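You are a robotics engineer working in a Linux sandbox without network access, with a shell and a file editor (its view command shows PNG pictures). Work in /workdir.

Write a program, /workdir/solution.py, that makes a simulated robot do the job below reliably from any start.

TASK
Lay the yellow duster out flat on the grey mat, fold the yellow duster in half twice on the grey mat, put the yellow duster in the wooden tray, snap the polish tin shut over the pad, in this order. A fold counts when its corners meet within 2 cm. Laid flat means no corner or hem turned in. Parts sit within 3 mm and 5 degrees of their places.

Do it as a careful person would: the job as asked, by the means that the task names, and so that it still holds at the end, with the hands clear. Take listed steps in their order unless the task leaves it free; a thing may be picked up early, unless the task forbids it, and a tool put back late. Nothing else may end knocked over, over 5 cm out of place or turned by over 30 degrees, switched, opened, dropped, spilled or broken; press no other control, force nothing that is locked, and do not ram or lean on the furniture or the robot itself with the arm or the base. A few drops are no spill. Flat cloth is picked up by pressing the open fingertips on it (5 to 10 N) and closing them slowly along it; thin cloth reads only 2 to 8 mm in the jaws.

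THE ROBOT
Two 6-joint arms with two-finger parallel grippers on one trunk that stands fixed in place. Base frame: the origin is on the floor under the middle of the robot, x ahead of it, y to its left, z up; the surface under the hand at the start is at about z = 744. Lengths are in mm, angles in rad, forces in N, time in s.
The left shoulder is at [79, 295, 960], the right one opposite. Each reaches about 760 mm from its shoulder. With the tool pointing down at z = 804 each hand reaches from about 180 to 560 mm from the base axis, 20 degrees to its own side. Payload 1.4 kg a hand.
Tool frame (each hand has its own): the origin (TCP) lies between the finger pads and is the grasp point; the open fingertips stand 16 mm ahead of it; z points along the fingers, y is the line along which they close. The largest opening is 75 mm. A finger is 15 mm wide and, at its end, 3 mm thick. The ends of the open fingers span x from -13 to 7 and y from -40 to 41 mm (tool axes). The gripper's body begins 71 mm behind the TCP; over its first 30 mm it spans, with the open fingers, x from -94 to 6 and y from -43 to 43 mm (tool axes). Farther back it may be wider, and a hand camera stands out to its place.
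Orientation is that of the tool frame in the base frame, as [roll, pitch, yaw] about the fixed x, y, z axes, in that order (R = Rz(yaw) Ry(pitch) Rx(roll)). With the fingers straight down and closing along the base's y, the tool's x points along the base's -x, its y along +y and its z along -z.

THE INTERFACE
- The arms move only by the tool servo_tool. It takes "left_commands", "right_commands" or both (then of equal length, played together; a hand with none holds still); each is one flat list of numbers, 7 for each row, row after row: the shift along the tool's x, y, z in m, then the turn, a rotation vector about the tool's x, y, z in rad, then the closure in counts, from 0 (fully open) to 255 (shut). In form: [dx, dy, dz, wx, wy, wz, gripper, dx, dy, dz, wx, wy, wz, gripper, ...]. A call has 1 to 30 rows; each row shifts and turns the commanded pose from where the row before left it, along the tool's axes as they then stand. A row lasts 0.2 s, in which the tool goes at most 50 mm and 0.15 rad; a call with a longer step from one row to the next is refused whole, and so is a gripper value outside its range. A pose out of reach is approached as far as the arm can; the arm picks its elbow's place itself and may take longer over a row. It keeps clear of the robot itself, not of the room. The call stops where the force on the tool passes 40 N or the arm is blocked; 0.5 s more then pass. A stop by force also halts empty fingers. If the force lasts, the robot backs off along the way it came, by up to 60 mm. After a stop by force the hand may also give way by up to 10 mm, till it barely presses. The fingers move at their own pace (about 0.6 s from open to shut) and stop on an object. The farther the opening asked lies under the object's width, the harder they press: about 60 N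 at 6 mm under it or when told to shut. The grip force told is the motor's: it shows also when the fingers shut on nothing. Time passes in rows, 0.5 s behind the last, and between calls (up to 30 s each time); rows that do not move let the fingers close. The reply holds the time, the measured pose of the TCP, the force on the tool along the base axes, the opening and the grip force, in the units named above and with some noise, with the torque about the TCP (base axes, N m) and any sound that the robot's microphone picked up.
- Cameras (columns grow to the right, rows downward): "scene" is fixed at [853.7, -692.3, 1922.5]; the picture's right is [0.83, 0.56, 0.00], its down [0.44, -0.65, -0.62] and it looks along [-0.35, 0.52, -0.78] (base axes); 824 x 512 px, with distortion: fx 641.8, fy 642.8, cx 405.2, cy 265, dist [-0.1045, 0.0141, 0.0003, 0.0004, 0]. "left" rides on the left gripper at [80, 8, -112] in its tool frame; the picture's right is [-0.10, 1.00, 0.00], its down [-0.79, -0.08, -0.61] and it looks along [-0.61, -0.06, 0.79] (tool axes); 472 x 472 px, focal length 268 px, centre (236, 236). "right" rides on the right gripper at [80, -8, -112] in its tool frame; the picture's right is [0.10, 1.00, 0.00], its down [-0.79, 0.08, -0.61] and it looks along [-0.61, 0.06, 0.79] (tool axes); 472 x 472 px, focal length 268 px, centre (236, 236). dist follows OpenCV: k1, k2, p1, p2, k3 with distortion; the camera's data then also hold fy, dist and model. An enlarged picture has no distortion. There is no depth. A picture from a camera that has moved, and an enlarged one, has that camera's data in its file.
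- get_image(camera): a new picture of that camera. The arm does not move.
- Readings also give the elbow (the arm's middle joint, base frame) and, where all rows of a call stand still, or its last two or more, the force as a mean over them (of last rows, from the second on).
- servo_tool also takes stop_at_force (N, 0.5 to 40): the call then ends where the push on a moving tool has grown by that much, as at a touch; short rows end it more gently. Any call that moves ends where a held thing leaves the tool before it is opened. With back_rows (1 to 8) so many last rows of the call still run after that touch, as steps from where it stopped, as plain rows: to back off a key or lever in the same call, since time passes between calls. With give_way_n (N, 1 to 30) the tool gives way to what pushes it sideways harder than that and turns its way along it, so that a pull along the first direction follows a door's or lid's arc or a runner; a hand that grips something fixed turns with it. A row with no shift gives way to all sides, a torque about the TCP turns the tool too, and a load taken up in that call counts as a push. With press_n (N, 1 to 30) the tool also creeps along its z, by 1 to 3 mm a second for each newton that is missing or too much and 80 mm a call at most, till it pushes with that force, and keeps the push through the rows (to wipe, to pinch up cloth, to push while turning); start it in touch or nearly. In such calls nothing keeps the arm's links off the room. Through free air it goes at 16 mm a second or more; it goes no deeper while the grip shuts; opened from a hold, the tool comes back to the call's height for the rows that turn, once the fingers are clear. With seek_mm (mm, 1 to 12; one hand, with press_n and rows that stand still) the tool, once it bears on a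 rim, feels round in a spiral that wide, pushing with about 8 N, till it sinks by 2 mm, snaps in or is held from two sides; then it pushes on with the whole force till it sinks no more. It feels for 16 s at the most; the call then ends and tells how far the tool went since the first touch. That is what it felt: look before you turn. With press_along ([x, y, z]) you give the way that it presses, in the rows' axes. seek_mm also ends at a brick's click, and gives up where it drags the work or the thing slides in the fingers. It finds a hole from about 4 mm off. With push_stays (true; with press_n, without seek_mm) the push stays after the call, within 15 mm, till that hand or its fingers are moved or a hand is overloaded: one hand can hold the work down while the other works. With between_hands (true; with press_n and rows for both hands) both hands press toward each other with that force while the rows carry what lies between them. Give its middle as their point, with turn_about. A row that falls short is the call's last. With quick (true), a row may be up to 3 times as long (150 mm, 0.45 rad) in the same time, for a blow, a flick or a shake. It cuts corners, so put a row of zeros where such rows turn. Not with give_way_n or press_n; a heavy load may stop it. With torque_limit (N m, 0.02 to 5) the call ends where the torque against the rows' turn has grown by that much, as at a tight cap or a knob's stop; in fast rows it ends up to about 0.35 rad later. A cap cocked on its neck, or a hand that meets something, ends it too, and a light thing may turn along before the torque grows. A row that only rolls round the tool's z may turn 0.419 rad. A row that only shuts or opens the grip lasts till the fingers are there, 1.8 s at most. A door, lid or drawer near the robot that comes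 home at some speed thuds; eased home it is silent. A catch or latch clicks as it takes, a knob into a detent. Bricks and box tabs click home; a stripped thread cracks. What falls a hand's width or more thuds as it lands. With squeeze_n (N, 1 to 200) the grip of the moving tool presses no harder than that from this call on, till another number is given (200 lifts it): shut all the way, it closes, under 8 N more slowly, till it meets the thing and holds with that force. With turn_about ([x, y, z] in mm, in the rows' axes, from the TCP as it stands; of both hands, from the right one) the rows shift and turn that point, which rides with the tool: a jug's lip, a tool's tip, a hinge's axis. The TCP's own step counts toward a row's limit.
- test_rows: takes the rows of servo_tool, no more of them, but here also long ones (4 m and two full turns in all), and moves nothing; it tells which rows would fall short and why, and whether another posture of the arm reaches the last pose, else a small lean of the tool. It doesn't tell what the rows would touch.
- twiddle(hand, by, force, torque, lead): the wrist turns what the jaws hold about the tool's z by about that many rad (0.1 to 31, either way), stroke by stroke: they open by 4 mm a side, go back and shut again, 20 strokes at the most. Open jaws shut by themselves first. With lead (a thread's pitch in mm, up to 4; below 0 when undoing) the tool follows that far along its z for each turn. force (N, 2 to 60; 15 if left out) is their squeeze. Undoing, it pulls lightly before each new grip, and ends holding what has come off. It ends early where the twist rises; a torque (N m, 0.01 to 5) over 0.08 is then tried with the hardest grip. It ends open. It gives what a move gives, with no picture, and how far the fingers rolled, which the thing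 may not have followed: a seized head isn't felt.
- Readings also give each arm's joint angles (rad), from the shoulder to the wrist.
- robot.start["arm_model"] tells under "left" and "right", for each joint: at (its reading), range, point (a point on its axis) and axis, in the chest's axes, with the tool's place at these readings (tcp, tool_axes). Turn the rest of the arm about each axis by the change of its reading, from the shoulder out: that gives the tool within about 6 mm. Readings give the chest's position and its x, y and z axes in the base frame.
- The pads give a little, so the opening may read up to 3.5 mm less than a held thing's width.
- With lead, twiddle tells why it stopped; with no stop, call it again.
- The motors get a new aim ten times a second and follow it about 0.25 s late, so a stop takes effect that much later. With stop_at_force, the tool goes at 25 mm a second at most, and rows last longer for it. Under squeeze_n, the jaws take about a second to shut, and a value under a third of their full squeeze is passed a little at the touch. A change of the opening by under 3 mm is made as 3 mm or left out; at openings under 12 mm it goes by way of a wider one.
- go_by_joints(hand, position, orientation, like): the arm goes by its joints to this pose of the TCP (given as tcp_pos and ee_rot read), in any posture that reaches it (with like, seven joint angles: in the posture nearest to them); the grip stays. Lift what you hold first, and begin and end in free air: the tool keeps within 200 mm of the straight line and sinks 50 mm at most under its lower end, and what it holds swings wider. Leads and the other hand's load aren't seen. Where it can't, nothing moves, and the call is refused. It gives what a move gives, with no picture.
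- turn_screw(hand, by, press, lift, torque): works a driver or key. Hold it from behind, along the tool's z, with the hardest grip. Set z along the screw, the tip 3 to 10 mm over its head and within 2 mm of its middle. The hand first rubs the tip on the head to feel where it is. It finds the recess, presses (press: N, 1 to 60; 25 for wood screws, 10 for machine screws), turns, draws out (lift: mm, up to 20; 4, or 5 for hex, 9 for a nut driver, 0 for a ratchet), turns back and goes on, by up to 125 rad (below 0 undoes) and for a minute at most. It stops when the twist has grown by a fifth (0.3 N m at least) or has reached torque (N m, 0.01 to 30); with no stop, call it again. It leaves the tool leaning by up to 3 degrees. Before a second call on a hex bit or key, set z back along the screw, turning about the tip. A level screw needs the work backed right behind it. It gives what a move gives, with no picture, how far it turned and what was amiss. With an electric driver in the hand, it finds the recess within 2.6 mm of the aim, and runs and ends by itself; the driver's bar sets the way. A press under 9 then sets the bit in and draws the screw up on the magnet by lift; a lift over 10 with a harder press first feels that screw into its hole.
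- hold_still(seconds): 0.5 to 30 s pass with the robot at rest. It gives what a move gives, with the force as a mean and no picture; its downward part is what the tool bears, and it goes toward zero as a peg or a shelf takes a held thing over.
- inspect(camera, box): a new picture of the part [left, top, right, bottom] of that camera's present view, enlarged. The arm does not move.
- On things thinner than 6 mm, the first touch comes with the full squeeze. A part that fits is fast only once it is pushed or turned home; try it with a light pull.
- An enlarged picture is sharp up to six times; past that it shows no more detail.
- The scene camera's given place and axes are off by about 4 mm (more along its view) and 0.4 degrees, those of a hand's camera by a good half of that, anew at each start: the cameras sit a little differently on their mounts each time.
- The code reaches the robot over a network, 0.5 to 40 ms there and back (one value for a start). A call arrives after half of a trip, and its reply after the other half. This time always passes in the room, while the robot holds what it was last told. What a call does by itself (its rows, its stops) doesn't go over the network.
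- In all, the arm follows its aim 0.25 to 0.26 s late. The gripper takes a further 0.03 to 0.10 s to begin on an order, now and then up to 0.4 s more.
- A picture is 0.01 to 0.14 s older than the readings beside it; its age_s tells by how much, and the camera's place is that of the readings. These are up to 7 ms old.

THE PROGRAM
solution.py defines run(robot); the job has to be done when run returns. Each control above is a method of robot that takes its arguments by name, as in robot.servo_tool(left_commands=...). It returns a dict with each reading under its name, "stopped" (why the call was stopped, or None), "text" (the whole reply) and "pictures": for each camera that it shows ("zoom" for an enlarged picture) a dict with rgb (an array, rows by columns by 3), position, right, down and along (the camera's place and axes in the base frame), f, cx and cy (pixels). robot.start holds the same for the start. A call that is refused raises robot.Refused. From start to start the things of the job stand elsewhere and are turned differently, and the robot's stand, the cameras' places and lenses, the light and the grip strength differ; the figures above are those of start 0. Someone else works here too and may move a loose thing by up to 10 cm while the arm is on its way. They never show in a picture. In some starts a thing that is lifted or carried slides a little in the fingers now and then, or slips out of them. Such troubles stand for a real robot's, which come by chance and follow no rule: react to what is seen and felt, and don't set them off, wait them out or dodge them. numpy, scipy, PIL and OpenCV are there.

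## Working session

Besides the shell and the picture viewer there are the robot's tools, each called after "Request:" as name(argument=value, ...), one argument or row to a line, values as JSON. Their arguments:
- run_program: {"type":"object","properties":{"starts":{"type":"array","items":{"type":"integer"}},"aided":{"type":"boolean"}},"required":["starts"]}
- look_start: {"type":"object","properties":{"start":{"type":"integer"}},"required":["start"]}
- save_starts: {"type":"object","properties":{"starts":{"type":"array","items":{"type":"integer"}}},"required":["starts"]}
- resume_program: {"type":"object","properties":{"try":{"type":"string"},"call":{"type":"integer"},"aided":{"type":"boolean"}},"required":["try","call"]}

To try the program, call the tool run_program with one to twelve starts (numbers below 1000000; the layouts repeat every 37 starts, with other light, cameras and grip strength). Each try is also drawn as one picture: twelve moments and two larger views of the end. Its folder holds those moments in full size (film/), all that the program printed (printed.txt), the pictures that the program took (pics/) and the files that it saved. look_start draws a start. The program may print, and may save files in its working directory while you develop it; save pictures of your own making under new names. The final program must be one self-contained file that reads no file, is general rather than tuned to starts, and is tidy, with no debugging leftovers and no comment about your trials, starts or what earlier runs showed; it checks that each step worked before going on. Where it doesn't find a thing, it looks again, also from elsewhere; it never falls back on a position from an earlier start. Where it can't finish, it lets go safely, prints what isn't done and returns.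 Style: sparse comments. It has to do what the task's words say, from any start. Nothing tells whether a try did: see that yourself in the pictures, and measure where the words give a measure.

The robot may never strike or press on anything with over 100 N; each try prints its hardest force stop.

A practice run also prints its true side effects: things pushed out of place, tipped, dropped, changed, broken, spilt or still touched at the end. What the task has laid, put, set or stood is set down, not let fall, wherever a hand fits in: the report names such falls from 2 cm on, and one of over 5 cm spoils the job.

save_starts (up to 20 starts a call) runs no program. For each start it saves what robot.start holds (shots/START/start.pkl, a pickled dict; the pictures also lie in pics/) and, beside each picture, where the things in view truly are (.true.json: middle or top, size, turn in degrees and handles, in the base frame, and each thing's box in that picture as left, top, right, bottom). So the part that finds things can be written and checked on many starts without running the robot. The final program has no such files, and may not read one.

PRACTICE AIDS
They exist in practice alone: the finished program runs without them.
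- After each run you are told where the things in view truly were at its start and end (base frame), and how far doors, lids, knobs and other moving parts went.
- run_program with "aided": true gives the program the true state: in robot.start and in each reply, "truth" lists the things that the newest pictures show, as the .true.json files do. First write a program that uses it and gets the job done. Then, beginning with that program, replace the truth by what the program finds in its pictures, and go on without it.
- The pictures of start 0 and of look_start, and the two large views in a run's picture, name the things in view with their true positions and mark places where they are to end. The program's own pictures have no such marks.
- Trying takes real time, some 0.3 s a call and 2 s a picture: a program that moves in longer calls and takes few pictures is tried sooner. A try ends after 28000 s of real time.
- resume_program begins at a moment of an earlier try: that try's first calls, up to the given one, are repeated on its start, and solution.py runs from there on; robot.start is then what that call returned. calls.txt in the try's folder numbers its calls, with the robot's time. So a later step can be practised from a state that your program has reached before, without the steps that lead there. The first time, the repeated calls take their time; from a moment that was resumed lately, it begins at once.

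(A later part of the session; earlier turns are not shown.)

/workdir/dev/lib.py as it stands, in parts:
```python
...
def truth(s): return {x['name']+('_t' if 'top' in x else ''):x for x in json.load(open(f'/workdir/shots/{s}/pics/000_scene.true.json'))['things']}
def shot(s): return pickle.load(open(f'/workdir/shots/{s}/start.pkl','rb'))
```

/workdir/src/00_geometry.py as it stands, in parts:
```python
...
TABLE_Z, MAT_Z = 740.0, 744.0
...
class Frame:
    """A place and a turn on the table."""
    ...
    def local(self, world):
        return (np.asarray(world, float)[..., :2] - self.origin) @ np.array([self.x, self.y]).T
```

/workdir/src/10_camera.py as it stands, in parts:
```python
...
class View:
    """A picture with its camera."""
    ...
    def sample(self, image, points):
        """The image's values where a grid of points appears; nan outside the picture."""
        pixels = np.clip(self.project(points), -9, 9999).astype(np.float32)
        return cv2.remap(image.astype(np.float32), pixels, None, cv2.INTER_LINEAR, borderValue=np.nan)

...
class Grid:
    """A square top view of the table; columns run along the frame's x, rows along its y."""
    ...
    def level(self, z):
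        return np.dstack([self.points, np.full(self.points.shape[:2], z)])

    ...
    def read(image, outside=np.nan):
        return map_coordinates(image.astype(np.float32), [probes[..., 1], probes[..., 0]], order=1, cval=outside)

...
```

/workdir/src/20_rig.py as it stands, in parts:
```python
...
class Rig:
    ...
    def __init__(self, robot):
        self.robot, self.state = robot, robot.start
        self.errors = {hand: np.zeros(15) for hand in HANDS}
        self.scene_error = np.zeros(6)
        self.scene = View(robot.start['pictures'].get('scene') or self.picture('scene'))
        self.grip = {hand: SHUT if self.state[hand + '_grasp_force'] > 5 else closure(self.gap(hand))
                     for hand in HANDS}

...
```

```bash
cd /workdir && cat src/40_job.py dev/debug.py dev/x3.py dev/build.sh dev/lib.py dev/mt.py
```

```text
# ---------------------------------------------------------------- the job

ARM_SPREAD = vec(*[0.03] * 6, *[6] * 3, *[0.004] * 3, *[2] * 3)
PINCH_GAP = 44


class Bench:
    """The robot at the table: finding its way about, looking and pinching."""

    def __init__(self, robot):
        self.rig = Rig(robot)
        self.mat = self.work = None
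        self.posts = {}

    def find_mat(self):
        rig = self.rig
        for attempt in range(3):
            view = rig.masked(View(rig.picture('scene')), 'scene')
            rough = rough_mat(view)

            def model(x):
                return [(view.moved(turn(x[:3]), view.position, x[3:6]), Frame(rough.origin + x[6:8], rough.yaw + x[8]))]

            fit, support = fit_to_rim(model, vec(*[0.005] * 3, *[4] * 3, 30, 30, 0.1), (14, 6, 3), 0.5)
            if support >= 25:
                rig.scene_error, self.mat = fit[:6], model(fit)[0][1]
                break
            rig.go({hand: (vec(260, side * 380, 1000 + 60 * attempt), tool(0, 0.2), OPEN)
                    for hand, side in zip(HANDS, (1, -1))})
        else:
            raise Setback('the grey mat is not in sight')
        corner = self.mat.world(MAT_HALF * [-1, 1] + [14, -22])
        self.work = Frame((max(corner[0], 295), min(corner[1], 60)), self.mat.yaw)

    def spot(self, x, y, z=0):
        """A point given from where the flat duster's near left corner belongs."""
        return at(self.work.world((x, y)), MAT_Z + z)

    def calibrate(self):
        """Learns how each arm's readings are off, from several views of the mat's edges."""
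        rig = self.rig
        tours = {LEFT: [(170, 200, 300, 0.4), (-20, 250, 240, -0.3), (60, 330, 380, 0.2), (100, 150, 400, -0.3)],
                 RIGHT: [(170, -190, 300, -0.3), (-80, -220, 240, 0.4), (130, 130, 330, 0.0), (60, -150, 420, 0.2)]}
        seen = {hand: [] for hand in HANDS}
        for stops in zip(*tours.values()):
            goals = {}
            for hand, (x, y, height, swing) in zip(tours, stops):
                target = at(self.mat.world((x, y)), MAT_Z)
                goals[hand] = (*rig.viewpoint(hand, target, height, bearing(hand, target) + swing), OPEN)
            rig.move(goals, rest=1)
            for hand in HANDS:
                seen[hand].append((rig.masked(View(rig.picture(hand)), hand), rig.reading(hand)))
        for hand in HANDS:
            def model(x):
                return [(rig.corrected(view, hand, reading, x), self.mat) for view, reading in seen[hand]]

            errors, support = fit_to_rim(model, ARM_SPREAD, (36, 16, 6, 3), 0.7)
            note('calibrated', hand, np.degrees(errors[:6]), errors[6:9], np.degrees(errors[9:12]), errors[12:], support)
            if support < 80:
                raise Setback("the mat's edges are not in sight")
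            rig.errors[hand] = errors

    def post(self, hand, x=170, y=None):
        """The pose from which a hand overlooks its half of the duster."""
        target = self.spot(x, (-70 if hand == LEFT else -290) if y is None else y)
        return (*self.rig.viewpoint(hand, target, 420, bearing(hand, target) / 2), OPEN)

    def scene_view(self):
        corners = self.mat.world(box((-300, 300), (-290, 370), (0,))[:, :2])
        return self.rig.zoom_on([at(corner, MAT_Z) for corner in corners])

    def survey(self, hands=HANDS):
        self.rig.go({hand: self.post(hand) for hand in hands}, rest=1)
        return self.outline(hands)

    def outline(self, hands):
        result = Outline(self.mat, [self.scene_view()] + [self.rig.look(hand) for hand in hands])
        show(self, result)
        return result

    def grasp_pose(self, hand, point, closing, play=0.6):
        """The pose for a pinch with both fingertips on the mat, closing about along the given direction."""
        rig, tip = self.rig, at(point, MAT_Z)
        square = heading(closing) + np.pi / 2
        options = [(square + flip + swing, tilt, abs(swing) + 1.5 * abs(tilt - 0.1)
                    + 0.25 * abs(wrap(square + flip + swing - bearing(hand, tip))))
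                   for flip in (0, np.pi) for swing in np.linspace(-play, play, 9) for tilt in np.arange(-0.3, 0.66, 0.05)]
        for azimuth, tilt, _ in sorted(options, key=lambda option: option[2]):
            R = tool(azimuth, tilt)
            if rig.reaches(hand, tip, R) and rig.reaches(hand, tip + 70 * UP, R, 0.02):
                return R
        return None

    def hover(self, aims, height=75):
        """Brings each hand over its (point, closing direction)."""
        goals = {}
        for hand, (point, closing) in aims.items():
            R = self.grasp_pose(hand, point, closing)
            if R is None:
                raise Setback(f'the duster is out of the {hand} arm\'s reach')
            over = at(point, MAT_Z + height)
            lead = at(point, max(over[2], min(over[2] + 60, self.rig.tip(hand)[2])))
            goals[hand] = [(lead, R, OPEN), (over, R, OPEN)]
        self.rig.go(goals, rest=1)

    def pinch(self, aims, gap=PINCH_GAP, press=6):
        """Presses the open fingertips on the cloth and closes them along it."""
        rig = self.rig
        poses = {hand: self.grasp_pose(hand, *aim) for hand, aim in aims.items()}
        if any(R is None for R in poses.values()):
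            raise Setback('the duster is out of reach')
        for height in (35, 7):
            rig.move({hand: (at(aims[hand][0], MAT_Z + height), R, closure(gap)) for hand, R in poses.items()}, step=25)
        for hand in aims:
            down = [round(float(v), 3) for v in -UP @ rig.pose(hand)[1]]
            rig.move({hand: (None, None, None)}, rows=5, press_n=press, press_along=down)
            note('pressed', hand, rig.tip(hand), 'aim', aims[hand][0])
            rig.move({hand: (None, None, SHUT)}, rows=6, press_n=press, press_along=down)
            if rig.grip[hand] < SHUT or rig.gap(hand) > 12:
                rig.move({hand: (None, None, SHUT)})
            note('pinched', hand, rig.tip(hand), 'gap', rig.gap(hand))

    def holds(self, hand):
        return self.rig.grip[hand] > 250 and self.rig.gap(hand) > 0.4

    def pick(self, hand, choose, outline):
        """Pinches where choose(outline) tells, after a close look."""
        aim = choose(outline)
        for _ in range(4):
            self.hover({hand: aim})
            before, aim = aim, choose(self.outline([hand]))
            if norm(aim[0] - before[0]) < 45:
                break
        self.pinch({hand: aim})
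        return self.holds(hand)

    def let_go(self, hands, away=None):
        rig = self.rig
        rig.move({hand: (None, None, closure(50)) for hand in hands}, rows=3)
        rig.move({hand: (rig.tip(hand) + 100 * UP + (0 if away is None else away[hand]), None, None) for hand in hands})

    def raised(self, hand, point):
        return point, self.rig.leaned(hand, point, tool(bearing(hand, point), 0.5)), None

    def take_lowest(self, holder, taker):
        """Lets the duster hang from one hand and takes its lowest corner with the other; returns the length between."""
        rig = self.rig
        sign = 1 if taker == LEFT else -1
        place, level = vec(465, -sign * 10), 890
        views, rays = [], []

        def lookout(azimuth, back):
            return at(place - back * toward(-sign * azimuth), level + 35), tool(-sign * azimuth, 1.28), OPEN

        def sight():
            views.append(rig.look(taker))
            rays.append(lowest_ray(views[-1], rig.tip(holder)))
            return rays[-1] is not None

        start = rig.tip(holder)
        rig.go({holder: [(start + 130 * UP, None, None), self.raised(holder, at((start[:2] + place) / 2, 1150)),
                         self.raised(holder, at(place, 1370))]})
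        rig.go({taker: [(at(place + [-60, sign * 230], 1010), tool(-sign * 0.6, 0.6), OPEN), lookout(0.6, 140)]}, rest=2)
        for _ in range(4):
            top = rig.tip(holder)
            if not self.holds(holder) or top[2] < level + 170:
                raise Setback('the duster does not hang from the hand')
            drop = 110
            if sight():
                drop = (views[-1].position + rays[-1] * norm((top - views[-1].position)[:2]))[2] - level
            note('drop', drop)
            if drop < 25:
                break
            rig.go({holder: self.raised(holder, at(place, top[2] - min(drop, 170)))}, step=30, rest=3)
        rig.go({taker: lookout(1.35, 160)}, step=30, rest=2)
        if not sight() or rays[-2] is None:
            raise Setback('the hanging duster is not in sight')
        tip, miss = meeting_point([view.position for view in views[-2:]], rays[-2:])
        dump(views[-2:], tip, miss)
        if norm(tip[:2] - place) > 150:
            raise Setback('the lowest corner is not clear')
        R = tool(-sign * 1.0, 1.35)
        aim = 10 * UP + 14 * R[:, 2] + 3 * R[:, 0]
        rig.go({taker: (tip + aim - 80 * R[:, 2], R, OPEN)}, step=30, rest=1)
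        if sight():
            closer, miss = meeting_point([view.position for view in views[-3:]], rays[-3:])
            dump(views[-1:], closer, miss)
            tip = closer if norm(closer - tip) < 30 else tip
        length = norm(rig.tip(holder) - tip)
        rig.go({taker: (tip + aim, R, OPEN)}, step=25)
        snap(self, 'between', taker)
        rig.move({taker: (None, None, SHUT)}, rows=3)
        snap(self, 'shut', taker)
        note('taken, gap', rig.gap(taker), 'length', length)
        return length

    def stretch(self, most, step=12):
        """Moves the right hand away from the left one till the duster is taut between them."""
        rig = self.rig
        way = unit(rig.tip(RIGHT) - rig.tip(LEFT))
        while norm(rig.tip(RIGHT) - rig.tip(LEFT)) < most - step / 2:
            rig.move({RIGHT: (rig.tip(RIGHT) + step * way, None, None)})
            pull = (rig.force(LEFT) - rig.force(RIGHT)) @ way / 2
            note('stretch', norm(rig.tip(RIGHT) - rig.tip(LEFT)), pull)
            if pull > 3.5:
                break
        return norm(rig.tip(RIGHT) - rig.tip(LEFT))


# ---- dev hooks
import time as _t, pickle as _p
np.set_printoptions(linewidth=220,suppress=True,precision=1)
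_LOG=open('log.txt','w'); _S={'n':0,'truth':None,'img':0,'t0':_t.time(),'time':0}
def note(*a): print(*[round(x,2) if isinstance(x,float) else x for x in a],file=_LOG,flush=True)
class Spy:
    def __init__(s,r): s.r=r; s.start=r.start; s.Refused=r.Refused; _S['truth']=r.start.get('truth')
    def __getattr__(s,name):
        f=getattr(s.r,name)
        def call(**k):
            t=_t.time(); r=f(**k); _S['n']+=1
            if r.get('truth'): _S['truth']=r['truth']
            if 'time_s' in r:
                _S['time']=r['time_s']
                extra=[l for l in r['text'].split('\n') if l and not l.startswith(('left_','right_','chest','time_s','left joints','right joints','taken'))]
                hs=[h for h in HANDS if h+'_commands' in k] or [k.get('hand','left')]
                note(f"  #{_S['n']} {name} t={r['time_s']} w={_t.time()-_S['t0']:.0f}",len(k.get(hs[0]+'_commands',[]))//7,{a:b for a,b in k.items() if 'commands' not in a and a!='press_along'} or '',*[f"{h[0]}{np.round(r[h+'_tcp_pos']).astype(int).tolist()} F{np.round(r[h+'_contact_force']).astype(int).tolist()} g{r[h+'_finger_gap']}" for h in hs],*extra)
            return r
        return call
def true(name):
    return next((x for x in (_S['truth'] or []) if x['name']==name and 'centre' in x),None)
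def show(bench,o,marks=(),tag=''):
    g=Grid(Frame(bench.mat.world((0,40)),bench.mat.yaw+np.pi/2),350,1.4); L=g.level(MAT_Z+2)[::-1,:][::1,::-1][:, :]
    L=g.level(MAT_Z+2)[:,::-1]
    def px(p):
        q=(g.frame.local(p)-g.ticks[0])/g.cell; return (int(round(len(g.ticks)-1-q[0])),int(round(q[1])))
    im=np.zeros(L.shape,np.float32); done=np.zeros(L.shape[:2],bool)
    for v in o.views[::-1]:
        c=np.dstack([v.sample(v.rgb[...,i],L) for i in (2,1,0)]); ok=(v.sample(~v.hidden|v.yellow(),L)>.5)&~done
        im[ok]=c[ok]; done|=ok
    im=np.ascontiguousarray(np.clip(np.nan_to_num(im)*1.3,0,255).astype(np.uint8))
    for p,s in zip(o.rim,o.sure): cv2.circle(im,px(p),0,(0,255,0) if s else (0,0,255))
    d=true('yellow duster'); _S['img']+=1; s=f"{_S['img']} #{_S['n']} t={_S['time']:.0f} A={o.area/SIDE**2:.2f}"
    if d:
        for i,c in enumerate(d['own_corners']):
            cv2.circle(im,px(c),3,(255,0,255),-1); cv2.putText(im,f'{i}:{c[2]-744:.0f}',px(c),0,.45,(255,255,255),1)
        note('VIEW',s,'corners',np.array(d['own_corners']).astype(int).tolist(),'open',d['lies_open'],'top',d['top_z']); s+=f" open={d['lies_open']}"
    else: note('VIEW',s)
    for h in HANDS: cv2.drawMarker(im,px(bench.rig.tip(h)),(255,255,0),cv2.MARKER_CROSS,10,1)
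    for m in marks: cv2.drawMarker(im,px(m),(0,0,255),cv2.MARKER_TILTED_CROSS,10,1)
    cv2.putText(im,s+' '+tag,(4,im.shape[0]-8),0,.55,(255,255,255),1)
    cv2.imwrite(f"v{_S['img']:02d}.jpg",im)
def snap(b,name,hand=None):
    rig=b.rig; _S['img']+=1
    if hand: v=rig.look(hand)
    else:
        P=[rig.tip(h)+d for h in HANDS if b.holds(h) for d in (vec(0,0,60),vec(0,0,-100))]+[b.spot(x,y) for x in (-20,380) for y in (20,-400)]
        v=rig.zoom_on(P)
    cv2.imwrite(f"v{_S['img']:02d}.jpg",cv2.putText(v.rgb[...,::-1].copy(),name,(4,40),0,.7,(255,255,255),1))
    d=true('yellow duster')
    if d: note('SNAP',_S['img'],name,'corners',np.array(d['own_corners']).astype(int).tolist(),'open',d['lies_open'],'top',d['top_z'],*[rig.tip(h) for h in HANDS])
def run(robot):
    import traceback
    try: main(Spy(robot))
    except Exception: note(traceback.format_exc()); print(traceback.format_exc()[-600:])
def dump(views,tip,*a):
    d=true('yellow duster'); C=np.array(d['own_corners']) if d else np.zeros((0,3)); ims=[]
    for v in views:
        im=v.rgb[...,::-1].copy()
        cv2.drawMarker(im,tuple(int(x) for x in v.project(tip)),(0,0,255),cv2.MARKER_TILTED_CROSS,12,1)
        for i,c in enumerate(C): cv2.putText(im,str(i),tuple(int(x) for x in np.clip(v.project(c),-99,9999)),0,.6,(255,0,255),2)
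        ims.append(cv2.resize(im,(int(im.shape[1]*472/im.shape[0]),472)))
    _S['img']+=1; cv2.imwrite(f"v{_S['img']:02d}.jpg",np.hstack(ims))
    note('TIP',_S['img'],tip,*a,'corners',C.astype(int).tolist(),'err',C[C[:,2].argmin()]-tip if len(C) else '')
def ready(robot):
    b=Bench(robot); rig=b.rig; key=str(np.round(rig.scene.position,1).tolist())
    if key in CALIB and robot.start.get('time_s',0)>1:
        c=CALIB[key]; rig.errors={h:np.array(c[h]) for h in HANDS}; rig.scene_error=np.array(c['scene']); b.mat=Frame(*c['mat']); b.work=Frame(*c['work'])
    else: b.find_mat(); b.calibrate()
    open('calib.txt','w').write(repr({key:dict({h:rig.errors[h].tolist() for h in HANDS},scene=rig.scene_error.tolist(),mat=(b.mat.origin.tolist(),b.mat.yaw),work=(b.work.origin.tolist(),b.work.yaw))}))
    return b
def main(robot):
    b=ready(robot); rig=b.rig; W=b.work
    o=b.survey()
    def first(o):
        p=o.best(o.rim@unit(-W.y-0.0*W.x)); d=o.inward(p); return p+18*d,across(d)
    for k in range(3):
        rig.go({LEFT:(vec(350,300,1000),tool(0,.2),OPEN)})
        aim=first(o); b.hover({RIGHT:aim}); b.pinch({RIGHT:aim},gap=36)
        if b.holds(RIGHT): break
        b.let_go([RIGHT]); o=b.survey()
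    ell=b.take_lowest(RIGHT,LEFT)
    if not b.holds(LEFT): return
    def lay(D,H,xn):
        hi={LEFT:b.spot(300,-10,H),RIGHT:b.spot(300,-10-D+20,H)}
        hi={h:at((min(p[0],640),p[1]),p[2]) for h,p in hi.items()}
        mid={h:(rig.tip(h)+hi[h])/2+(vec(0,30,0) if h==LEFT else vec(0,-30,0))*(abs(rig.tip(LEFT)[2]-rig.tip(RIGHT)[2])>100) for h in HANDS}
        rig.go({h:[(mid[h],None,None),b.raised(h,hi[h])] for h in HANDS})
        D=b.stretch(min(D+70,450))-8; snap(b,'taut')
        return D
    D=lay(min(ell-20,440),345,0)
    pts=lambda x,z:{LEFT:b.spot(x,-10,z),RIGHT:b.spot(x,-10-D,z)}
    H=min(345,.8*SIDE+10)
    rig.go({h:[(pts(290,H)[h],None,None),(pts(20,H-220)[h],tool(bearing(h,pts(0,0)[h])/2,.3),None),(pts(0,25)[h],tool(bearing(h,pts(0,0)[h])/2,.1),None)] for h in HANDS})
    b.let_go([RIGHT]); o=b.survey([RIGHT])
    for name,gap,depth,alongb in (('a',22,20,0),('c',30,20,1),('b',32,28,0),('d',44,35,0)):
        def far(o):
            p=o.best(o.rim@W.x); d=o.inward(p); return p+depth*d,d if alongb else across(d)
        aim=far(o); b.hover({RIGHT:aim}); o=b.outline([RIGHT]); aim=far(o); b.pinch({RIGHT:aim},gap=gap); note('VARIANT',name,rig.gap(RIGHT))
        snap(b,'pinch '+name,RIGHT)
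        if b.holds(RIGHT): break
        b.let_go([RIGHT])
    rig.go({h:(rig.tip(h)+100*UP,None,None) for h in HANDS})
    D=lay(290,375,0)
    rig.go({h:[(pts(10,12)[h],tool(bearing(h,pts(0,0)[h])/2,.1),None)] for h in HANDS})
    b.let_go(HANDS); b.survey(); snap(b,'end')
#!/bin/sh
cd /workdir; cat src/*.py dev/debug.py $@ > solution.py
python3 - >> solution.py <<'E'
import glob
C={}
for f in sorted(glob.glob('/workdir/runs/*/calib.txt')): C.update(eval(open(f).read()))
print('CALIB='+repr(C))
E
python3 -m py_compile solution.py
import glob,pickle,json,time,sys,os
for _f in sorted(glob.glob('/workdir/src/*.py')): exec(compile(open(_f).read(),_f,'exec'))
np.set_printoptions(linewidth=200,suppress=True,precision=1)
def truth(s): return {x['name']+('_t' if 'top' in x else ''):x for x in json.load(open(f'/workdir/shots/{s}/pics/000_scene.true.json'))['things']}
def shot(s): return pickle.load(open(f'/workdir/shots/{s}/start.pkl','rb'))
import sys,glob,cv2,numpy as np,os
# mt.py out H cols files...
out,H,cols=sys.argv[1],int(sys.argv[2]),int(sys.argv[3]); fs=sys.argv[4:]
ims=[]
for f in fs:
    i=cv2.imread(f); i=cv2.resize(i,(int(i.shape[1]*H/i.shape[0]),H),interpolation=cv2.INTER_AREA)
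    cv2.putText(i,f.replace('runs/','').replace('start','').replace('.jpg','').replace('.png',''),(3,14),0,.45,(255,255,255),1); ims.append(i)
rows=[np.hstack(ims[i:i+cols]) for i in range(0,len(ims),cols)]
W=max(r.shape[1] for r in rows)
cv2.imwrite(out,np.vstack([np.pad(r,((0,0),(0,W-r.shape[1]),(0,0))) for r in rows]))
```

```bash
cd /workdir; ls runs | tail -12; ls runs/011_start5; python3 dev/mt.py view/a.jpg 330 4 runs/011_start5/v*.jpg; grep -v '^  #' runs/011_start5/log.txt | cut -c1-260
```

```text
010_start0
010_start11
010_start2
010_start22
010_start3
010_start5
011_start0
011_start11
011_start2
011_start22
011_start3
011_start5
calib.txt
calls.txt
film
film.png
log.txt
pics
printed.txt
solution.py
v01.jpg
v02.jpg
v03.jpg
v04.jpg
v05.jpg
v06.jpg
v07.jpg
v08.jpg
v09.jpg
v10.jpg
v11.jpg
v12.jpg
v13.jpg
v14.jpg
calibrated left [ 0.8  0.7  0.1 -0.3 -0.1  3.7] [ 4.1 -2.4  1.6] [0.2 0.1 0.1] [ 1.7 -1.7 -0.5] 218
calibrated right [ 0.   1.3 -1.4 -1.2 -0.1  1.1] [-1.8  7.2  0.1] [0.1 0.  0. ] [ 1.7  0.5 -2. ] 191
VIEW 1 #17 t=18 A=0.31 corners [[310, 67, 745], [239, -24, 745], [318, -130, 769], [449, 93, 749]] open 0.32 top 807.0
pressed right [334.8 -85.4 741.9] aim [334.4 -84.4]
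pinched right [335.8 -86.2 741.8] gap 2.0
drop 72.14
drop -1.24
TIP 2 [476.9  51.  895.3] 6.92 corners [[497, 32, 885], [485, -81, 1026], [444, -29, 1264], [516, -32, 1016]] err [ 20.1 -19.  -10.3]
TIP 3 [482.7  51.2 891.7] 11.84 corners [[499, 30, 885], [483, -82, 1026], [444, -29, 1264], [513, -36, 1016]] err [ 16.3 -21.2  -6.7]
SNAP 4 between corners [[503, 25, 885], [487, -80, 1026], [444, -29, 1264], [515, -34, 1016]] open 0.08 top 1320.0 [488.8  41.1 897.2] [ 466.   -10.3 1294.9]
SNAP 5 shut corners [[502, 18, 884], [476, -85, 1026], [444, -29, 1264], [504, -47, 1016]] open 0.08 top 1320.0 [490.2  40.3 897.4] [ 465.9  -10.3 1294.9]
taken, gap 1.3 length 408.26
stretch 377.84 0.55
stretch 387.32 0.9
stretch 395.93 2.05
stretch 402.35 2.4
stretch 408.98 3.74
SNAP 6 taut corners [[589, 47, 1073], [577, -101, 994], [555, -374, 1074], [598, -161, 901]] open 0.11 top 1174.0 [ 593.5   42.5 1090.1] [ 592.2 -366.4 1092.8]
VIEW 7 #49 t=61 A=0.37 corners [[288, 56, 745], [371, -98, 745], [300, -387, 762], [485, -154, 750]] open 0.37 top 829.0
VIEW 8 #52 t=63 A=0.37 corners [[288, 56, 745], [371, -98, 745], [300, -387, 762], [485, -154, 750]] open 0.37 top 829.0
pressed right [ 464.7 -143.   740. ] aim [ 465.2 -142. ]
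pinched right [ 464.7 -143.5  739.6] gap 0.0
VARIANT a 0.0
SNAP 9 pinch a corners [[288, 57, 745], [371, -97, 745], [308, -385, 761], [484, -157, 749]] open 0.36 top 829.0 [295.9  49.8 767.6] [ 464.7 -143.5  739.6]
VIEW 10 #62 t=77 A=0.39 corners [[288, 56, 745], [371, -97, 745], [308, -385, 761], [486, -148, 749]] open 0.37 top 829.0
pressed right [ 466.2 -136.8  740.1] aim [ 467.2 -137.8]
pinched right [ 466.8 -138.2  739.7] gap 2.0
VARIANT c 2.0
SNAP 11 pinch c corners [[288, 57, 745], [372, -96, 745], [312, -384, 761], [474, -151, 744]] open 0.38 top 829.0 [296.   49.9 767.5] [ 466.8 -138.2  739.7]
stretch 283.59 0.61
stretch 295.08 0.01
stretch 307.08 -0.25
stretch 317.68 0.65
stretch 324.31 0.87
stretch 329.45 3.1
stretch 333.0 3.32
stretch 336.63 4.67
SNAP 12 taut corners [[600, 20, 1111], [598, 53, 936], [573, -230, 821], [589, -309, 1116]] open 0.13 top 1182.0 [ 589.7   38.3 1126.7] [ 592.6 -298.3 1120.6]
VIEW 13 #85 t=103 A=0.45 corners [[344, 24, 747], [436, 4, 767], [533, -233, 746], [308, -309, 745]] open 0.48 top 783.0
SNAP 14 end corners [[344, 24, 747], [436, 4, 767], [533, -233, 746], [308, -309, 745]] open 0.48 top 783.0 [ 277.1   50.  1078.3] [ 404.9 -234.3 1007.4]
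```

View /workdir/view/a.jpg

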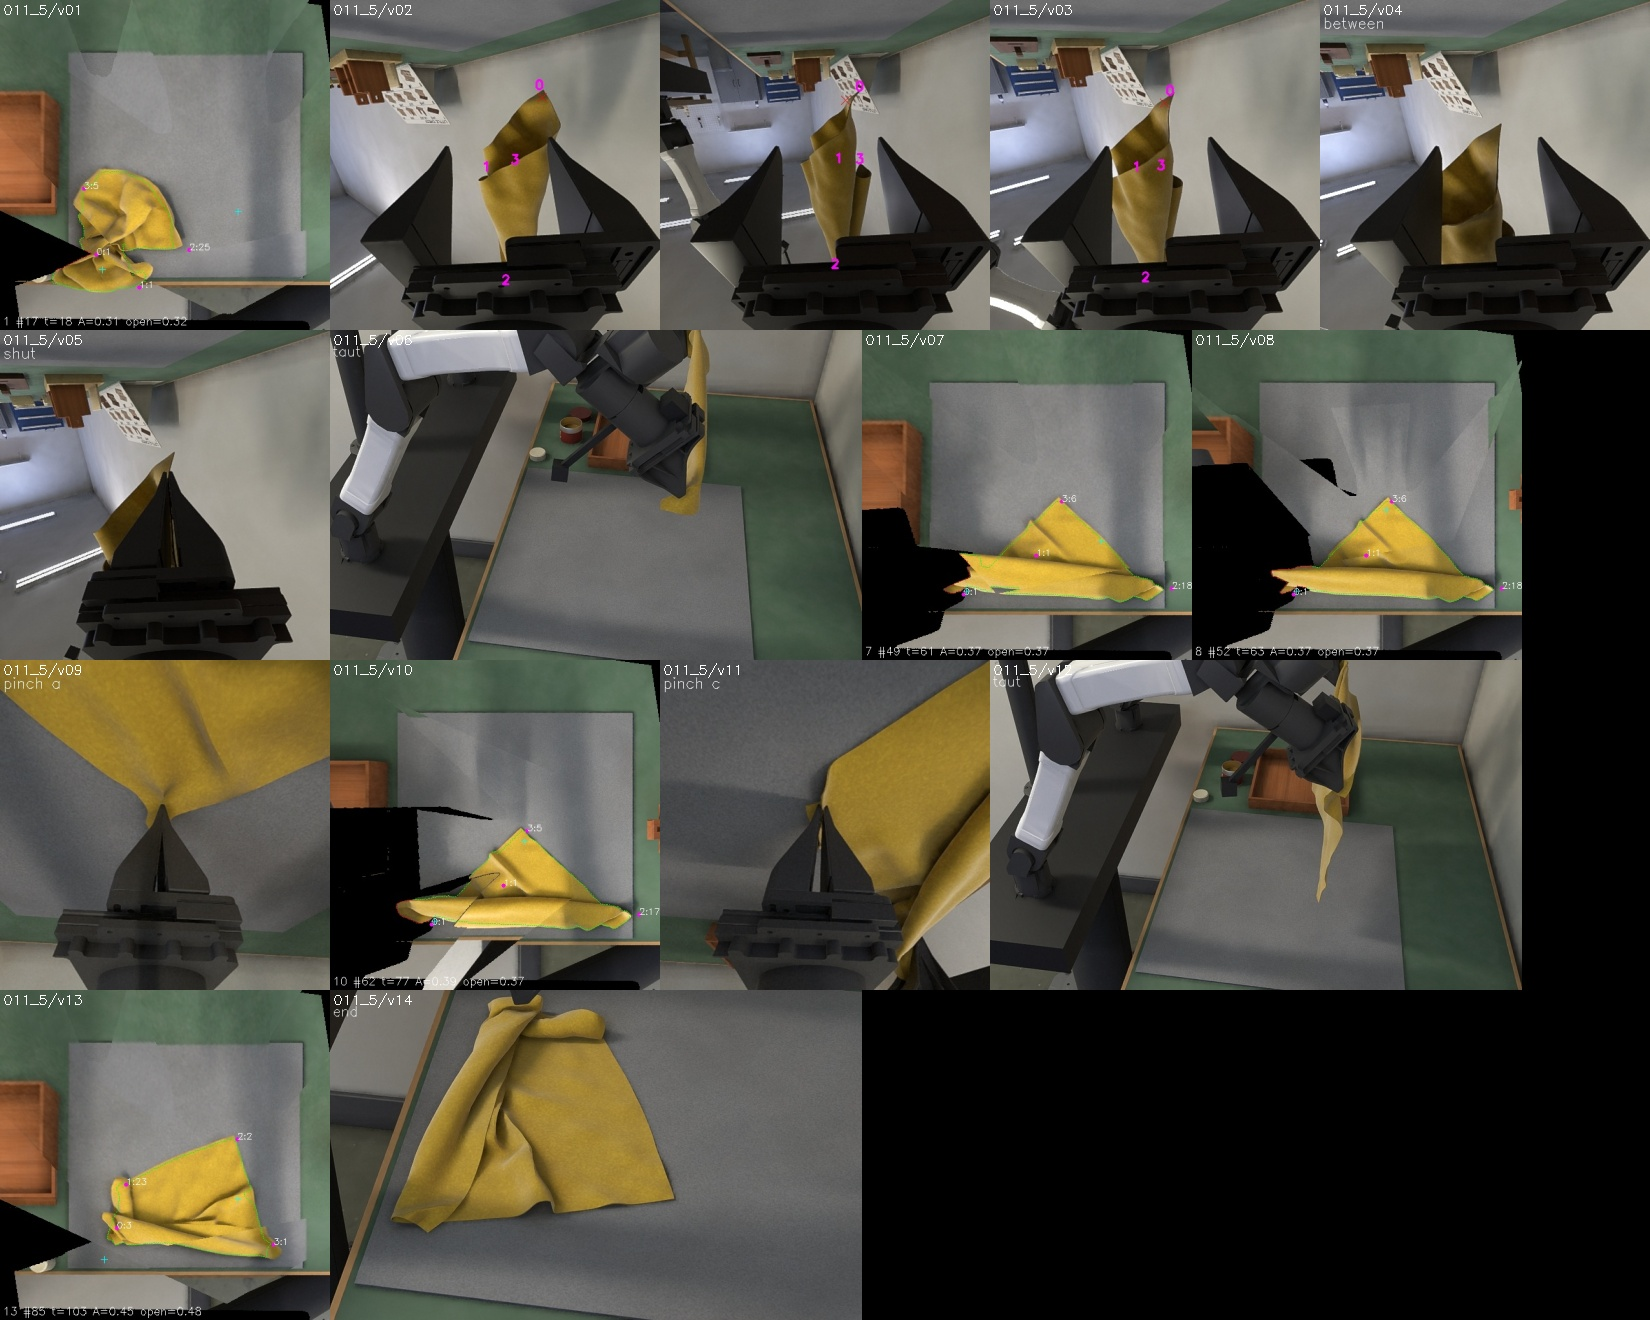

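```bash
cd /workdir && cat > dev/t6.py <<'E'
exec(open('dev/lib.py').read())
ims=[]
for s in range(37):
    T=truth(s); d=T['yellow duster']; m=T['grey mat']
    v=View(shot(s)['pictures']['scene'])
    c=np.array(d['centre'][:2]); mc=np.array(m['centre'][:2])
    g=Grid(Frame(c,np.pi/2),200,1.6); L=g.level(MAT_Z+10)[:,::-1]
    im=np.nan_to_num(np.dstack([v.sample(v.rgb[...,i],L) for i in (2,1,0)])).astype(np.uint8).copy()
    for i,p in enumerate(d['own_corners']):
        q=(g.frame.local(p)-g.ticks[0])/g.cell; q=(int(len(g.ticks)-1-q[0]),int(q[1])); cv2.circle(im,q,3,(255,0,255),-1); cv2.putText(im,f'{i}:{p[2]-744:.0f}',q,0,.4,(255,255,255),1)
    cv2.putText(im,f'{s} m{mc.astype(int)} d{c.astype(int)}',(2,12),0,.42,(255,255,255),1)
    ims.append(im)
ims+=[ims[0]*0]*3
cv2.imwrite('view/a.jpg',np.vstack([np.hstack(ims[i:i+8]) for i in range(0,40,8)]))
print(truth(0)['yellow duster'])
E
python3 dev/t6.py
```

```text
Traceback (most recent call last):
  File "/workdir/dev/t6.py", line 4, in <module>
    T=truth(s); d=T['yellow duster']; m=T['grey mat']
                                        ~^^^^^^^^^^^^
KeyError: 'grey mat'
```

View /workdir/view/a.jpg

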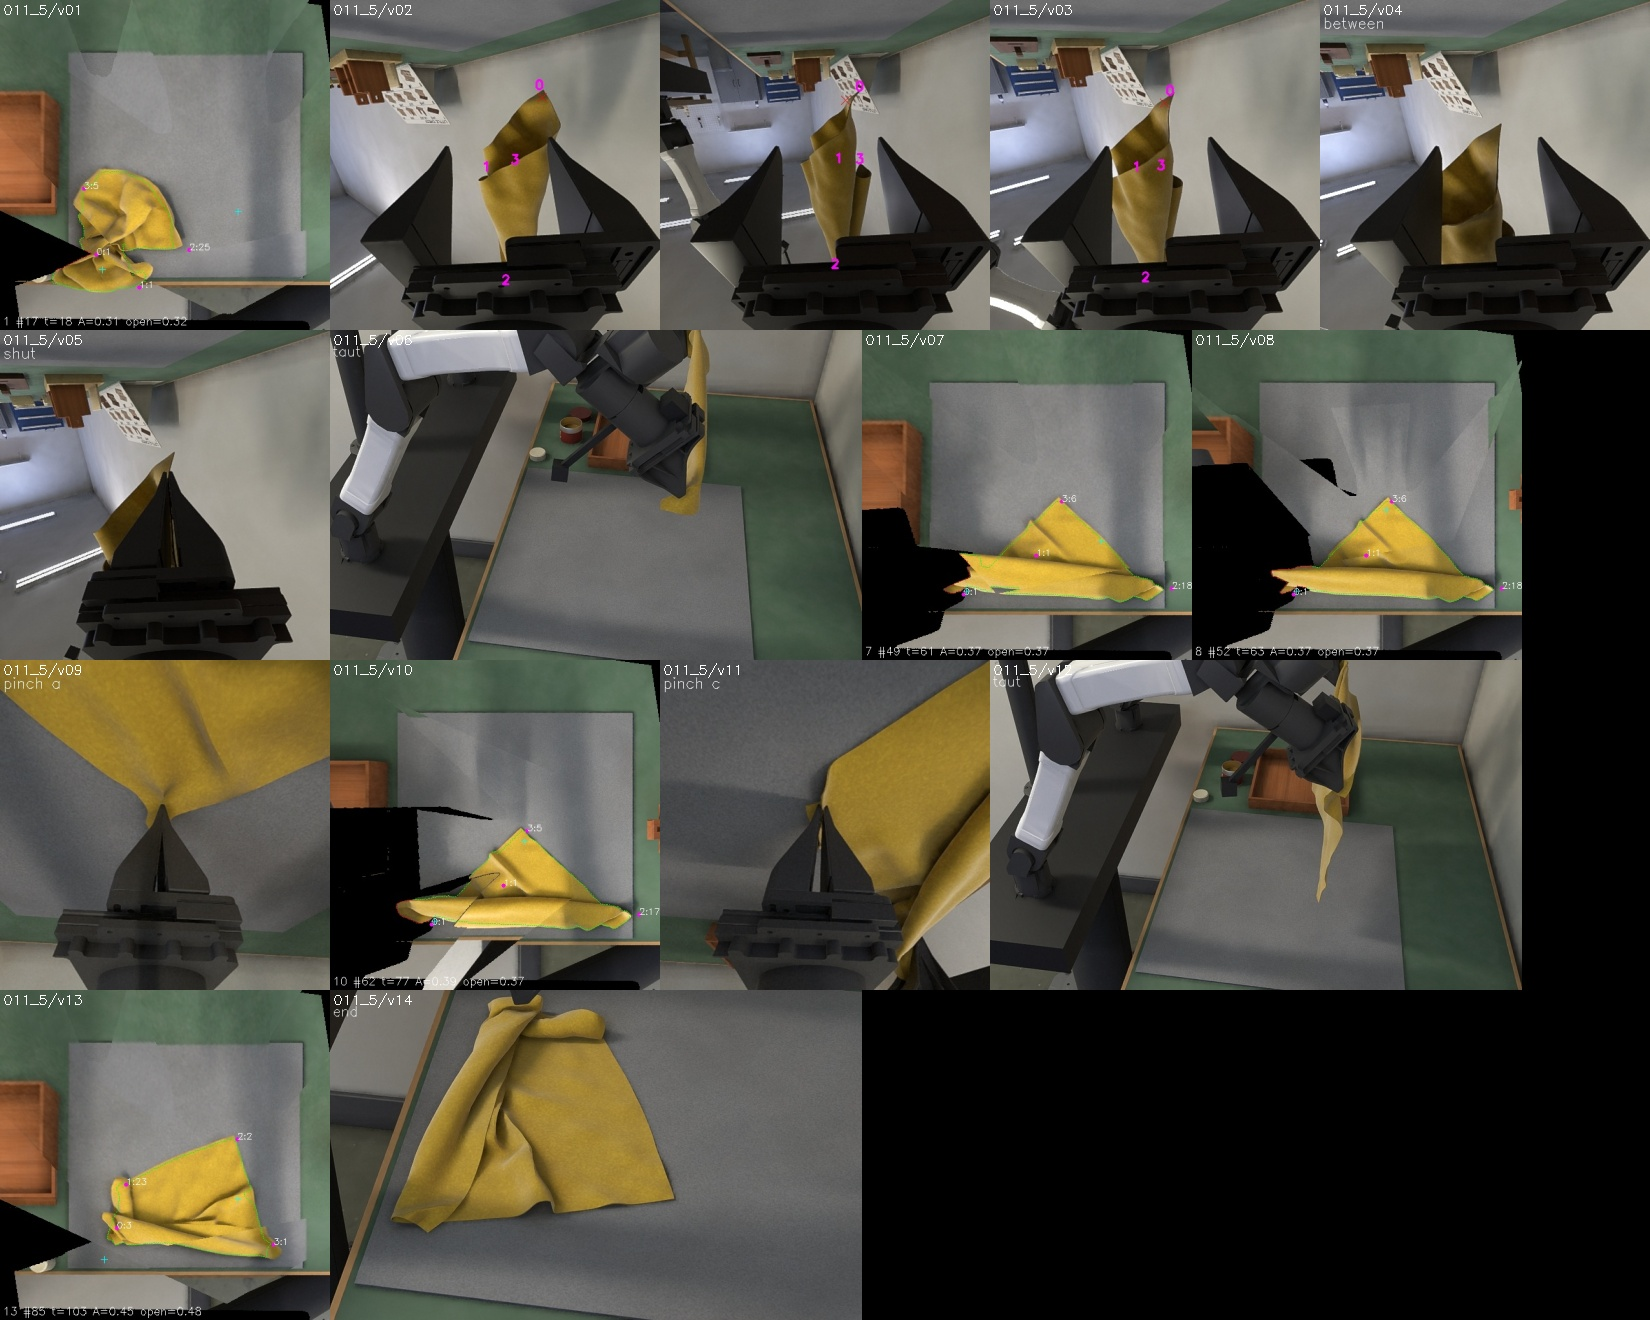

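```bash
cd /workdir && python3 -c "
exec(open('dev/lib.py').read())
T=truth(0)
for k,v in T.items(): print(k,str(v)[:420])
" | head -20; sed -i "s/m=T\['grey mat'\]/m=T['grey mat_t']/; s/m\['centre'\]/m['top']/" dev/t6.py; python3 dev/t6.py | cut -c1-100
```

```text
yellow duster {'name': 'yellow duster', 'centre': [376.0, 24.0, 762.0], 'corners': [[481.0, -58.0, 758.0], [519.0, 92.0, 756.0], [355.0, 119.0, 752.0], [278.0, -29.0, 766.0]], 'top_z': 800.0, 'own_corners': [[350.0, 71.0, 746.0], [274.0, -15.0, 731.0], [392.0, 24.0, 775.0], [497.0, 88.0, 741.0]], 'lies_open': 0.29, 'box': [358, 254, 478, 340]}
grey mat_t {'name': 'grey mat', 'top': [545.0, -175.0, 744.0], 'size': [496.0, 476.0], 'yaw': -90.0}
wooden tray_t {'name': 'wooden tray', 'top': [560.0, 220.0, 746.0], 'size': [226.0, 226.0], 'yaw': -90.0}
polish tin {'name': 'polish tin', 'centre': [387.0, 241.0, 763.0], 'size': [54.0, 54.0, 46.0], 'yaw': -81.0, 'tilt': 0, 'foot_top_z': [740.0, 786.0], 'box': [450, 218, 474, 246]}
round pad {'name': 'round pad', 'centre': [351.0, 147.0, 748.0], 'size': [38.0, 38.0, 17.0], 'yaw': 101.0, 'tilt': 0, 'foot_top_z': [740.0, 757.0], 'box': [420, 247, 436, 262]}
polish tin lid {'name': 'polish tin lid', 'centre': [346.0, 335.0, 746.0], 'size': [58.0, 58.0, 13.0], 'yaw': -28.0, 'tilt': 0, 'foot_top_z': [740.0, 753.0], 'box': [455, 198, 478, 217]}
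wooden tray {'name': 'wooden tray', 'centre': [560.0, 220.0, 755.0], 'size': [240.0, 240.0, 30.0], 'yaw': -90.0, 'tilt': 0, 'foot_top_z': [740.0, 770.0], 'box': [455, 215, 590, 337]}
{'name': 'yellow duster', 'centre': [376.0, 24.0, 762.0], 'corners': [[481.0, -58.0, 758.0], [519.0,
```

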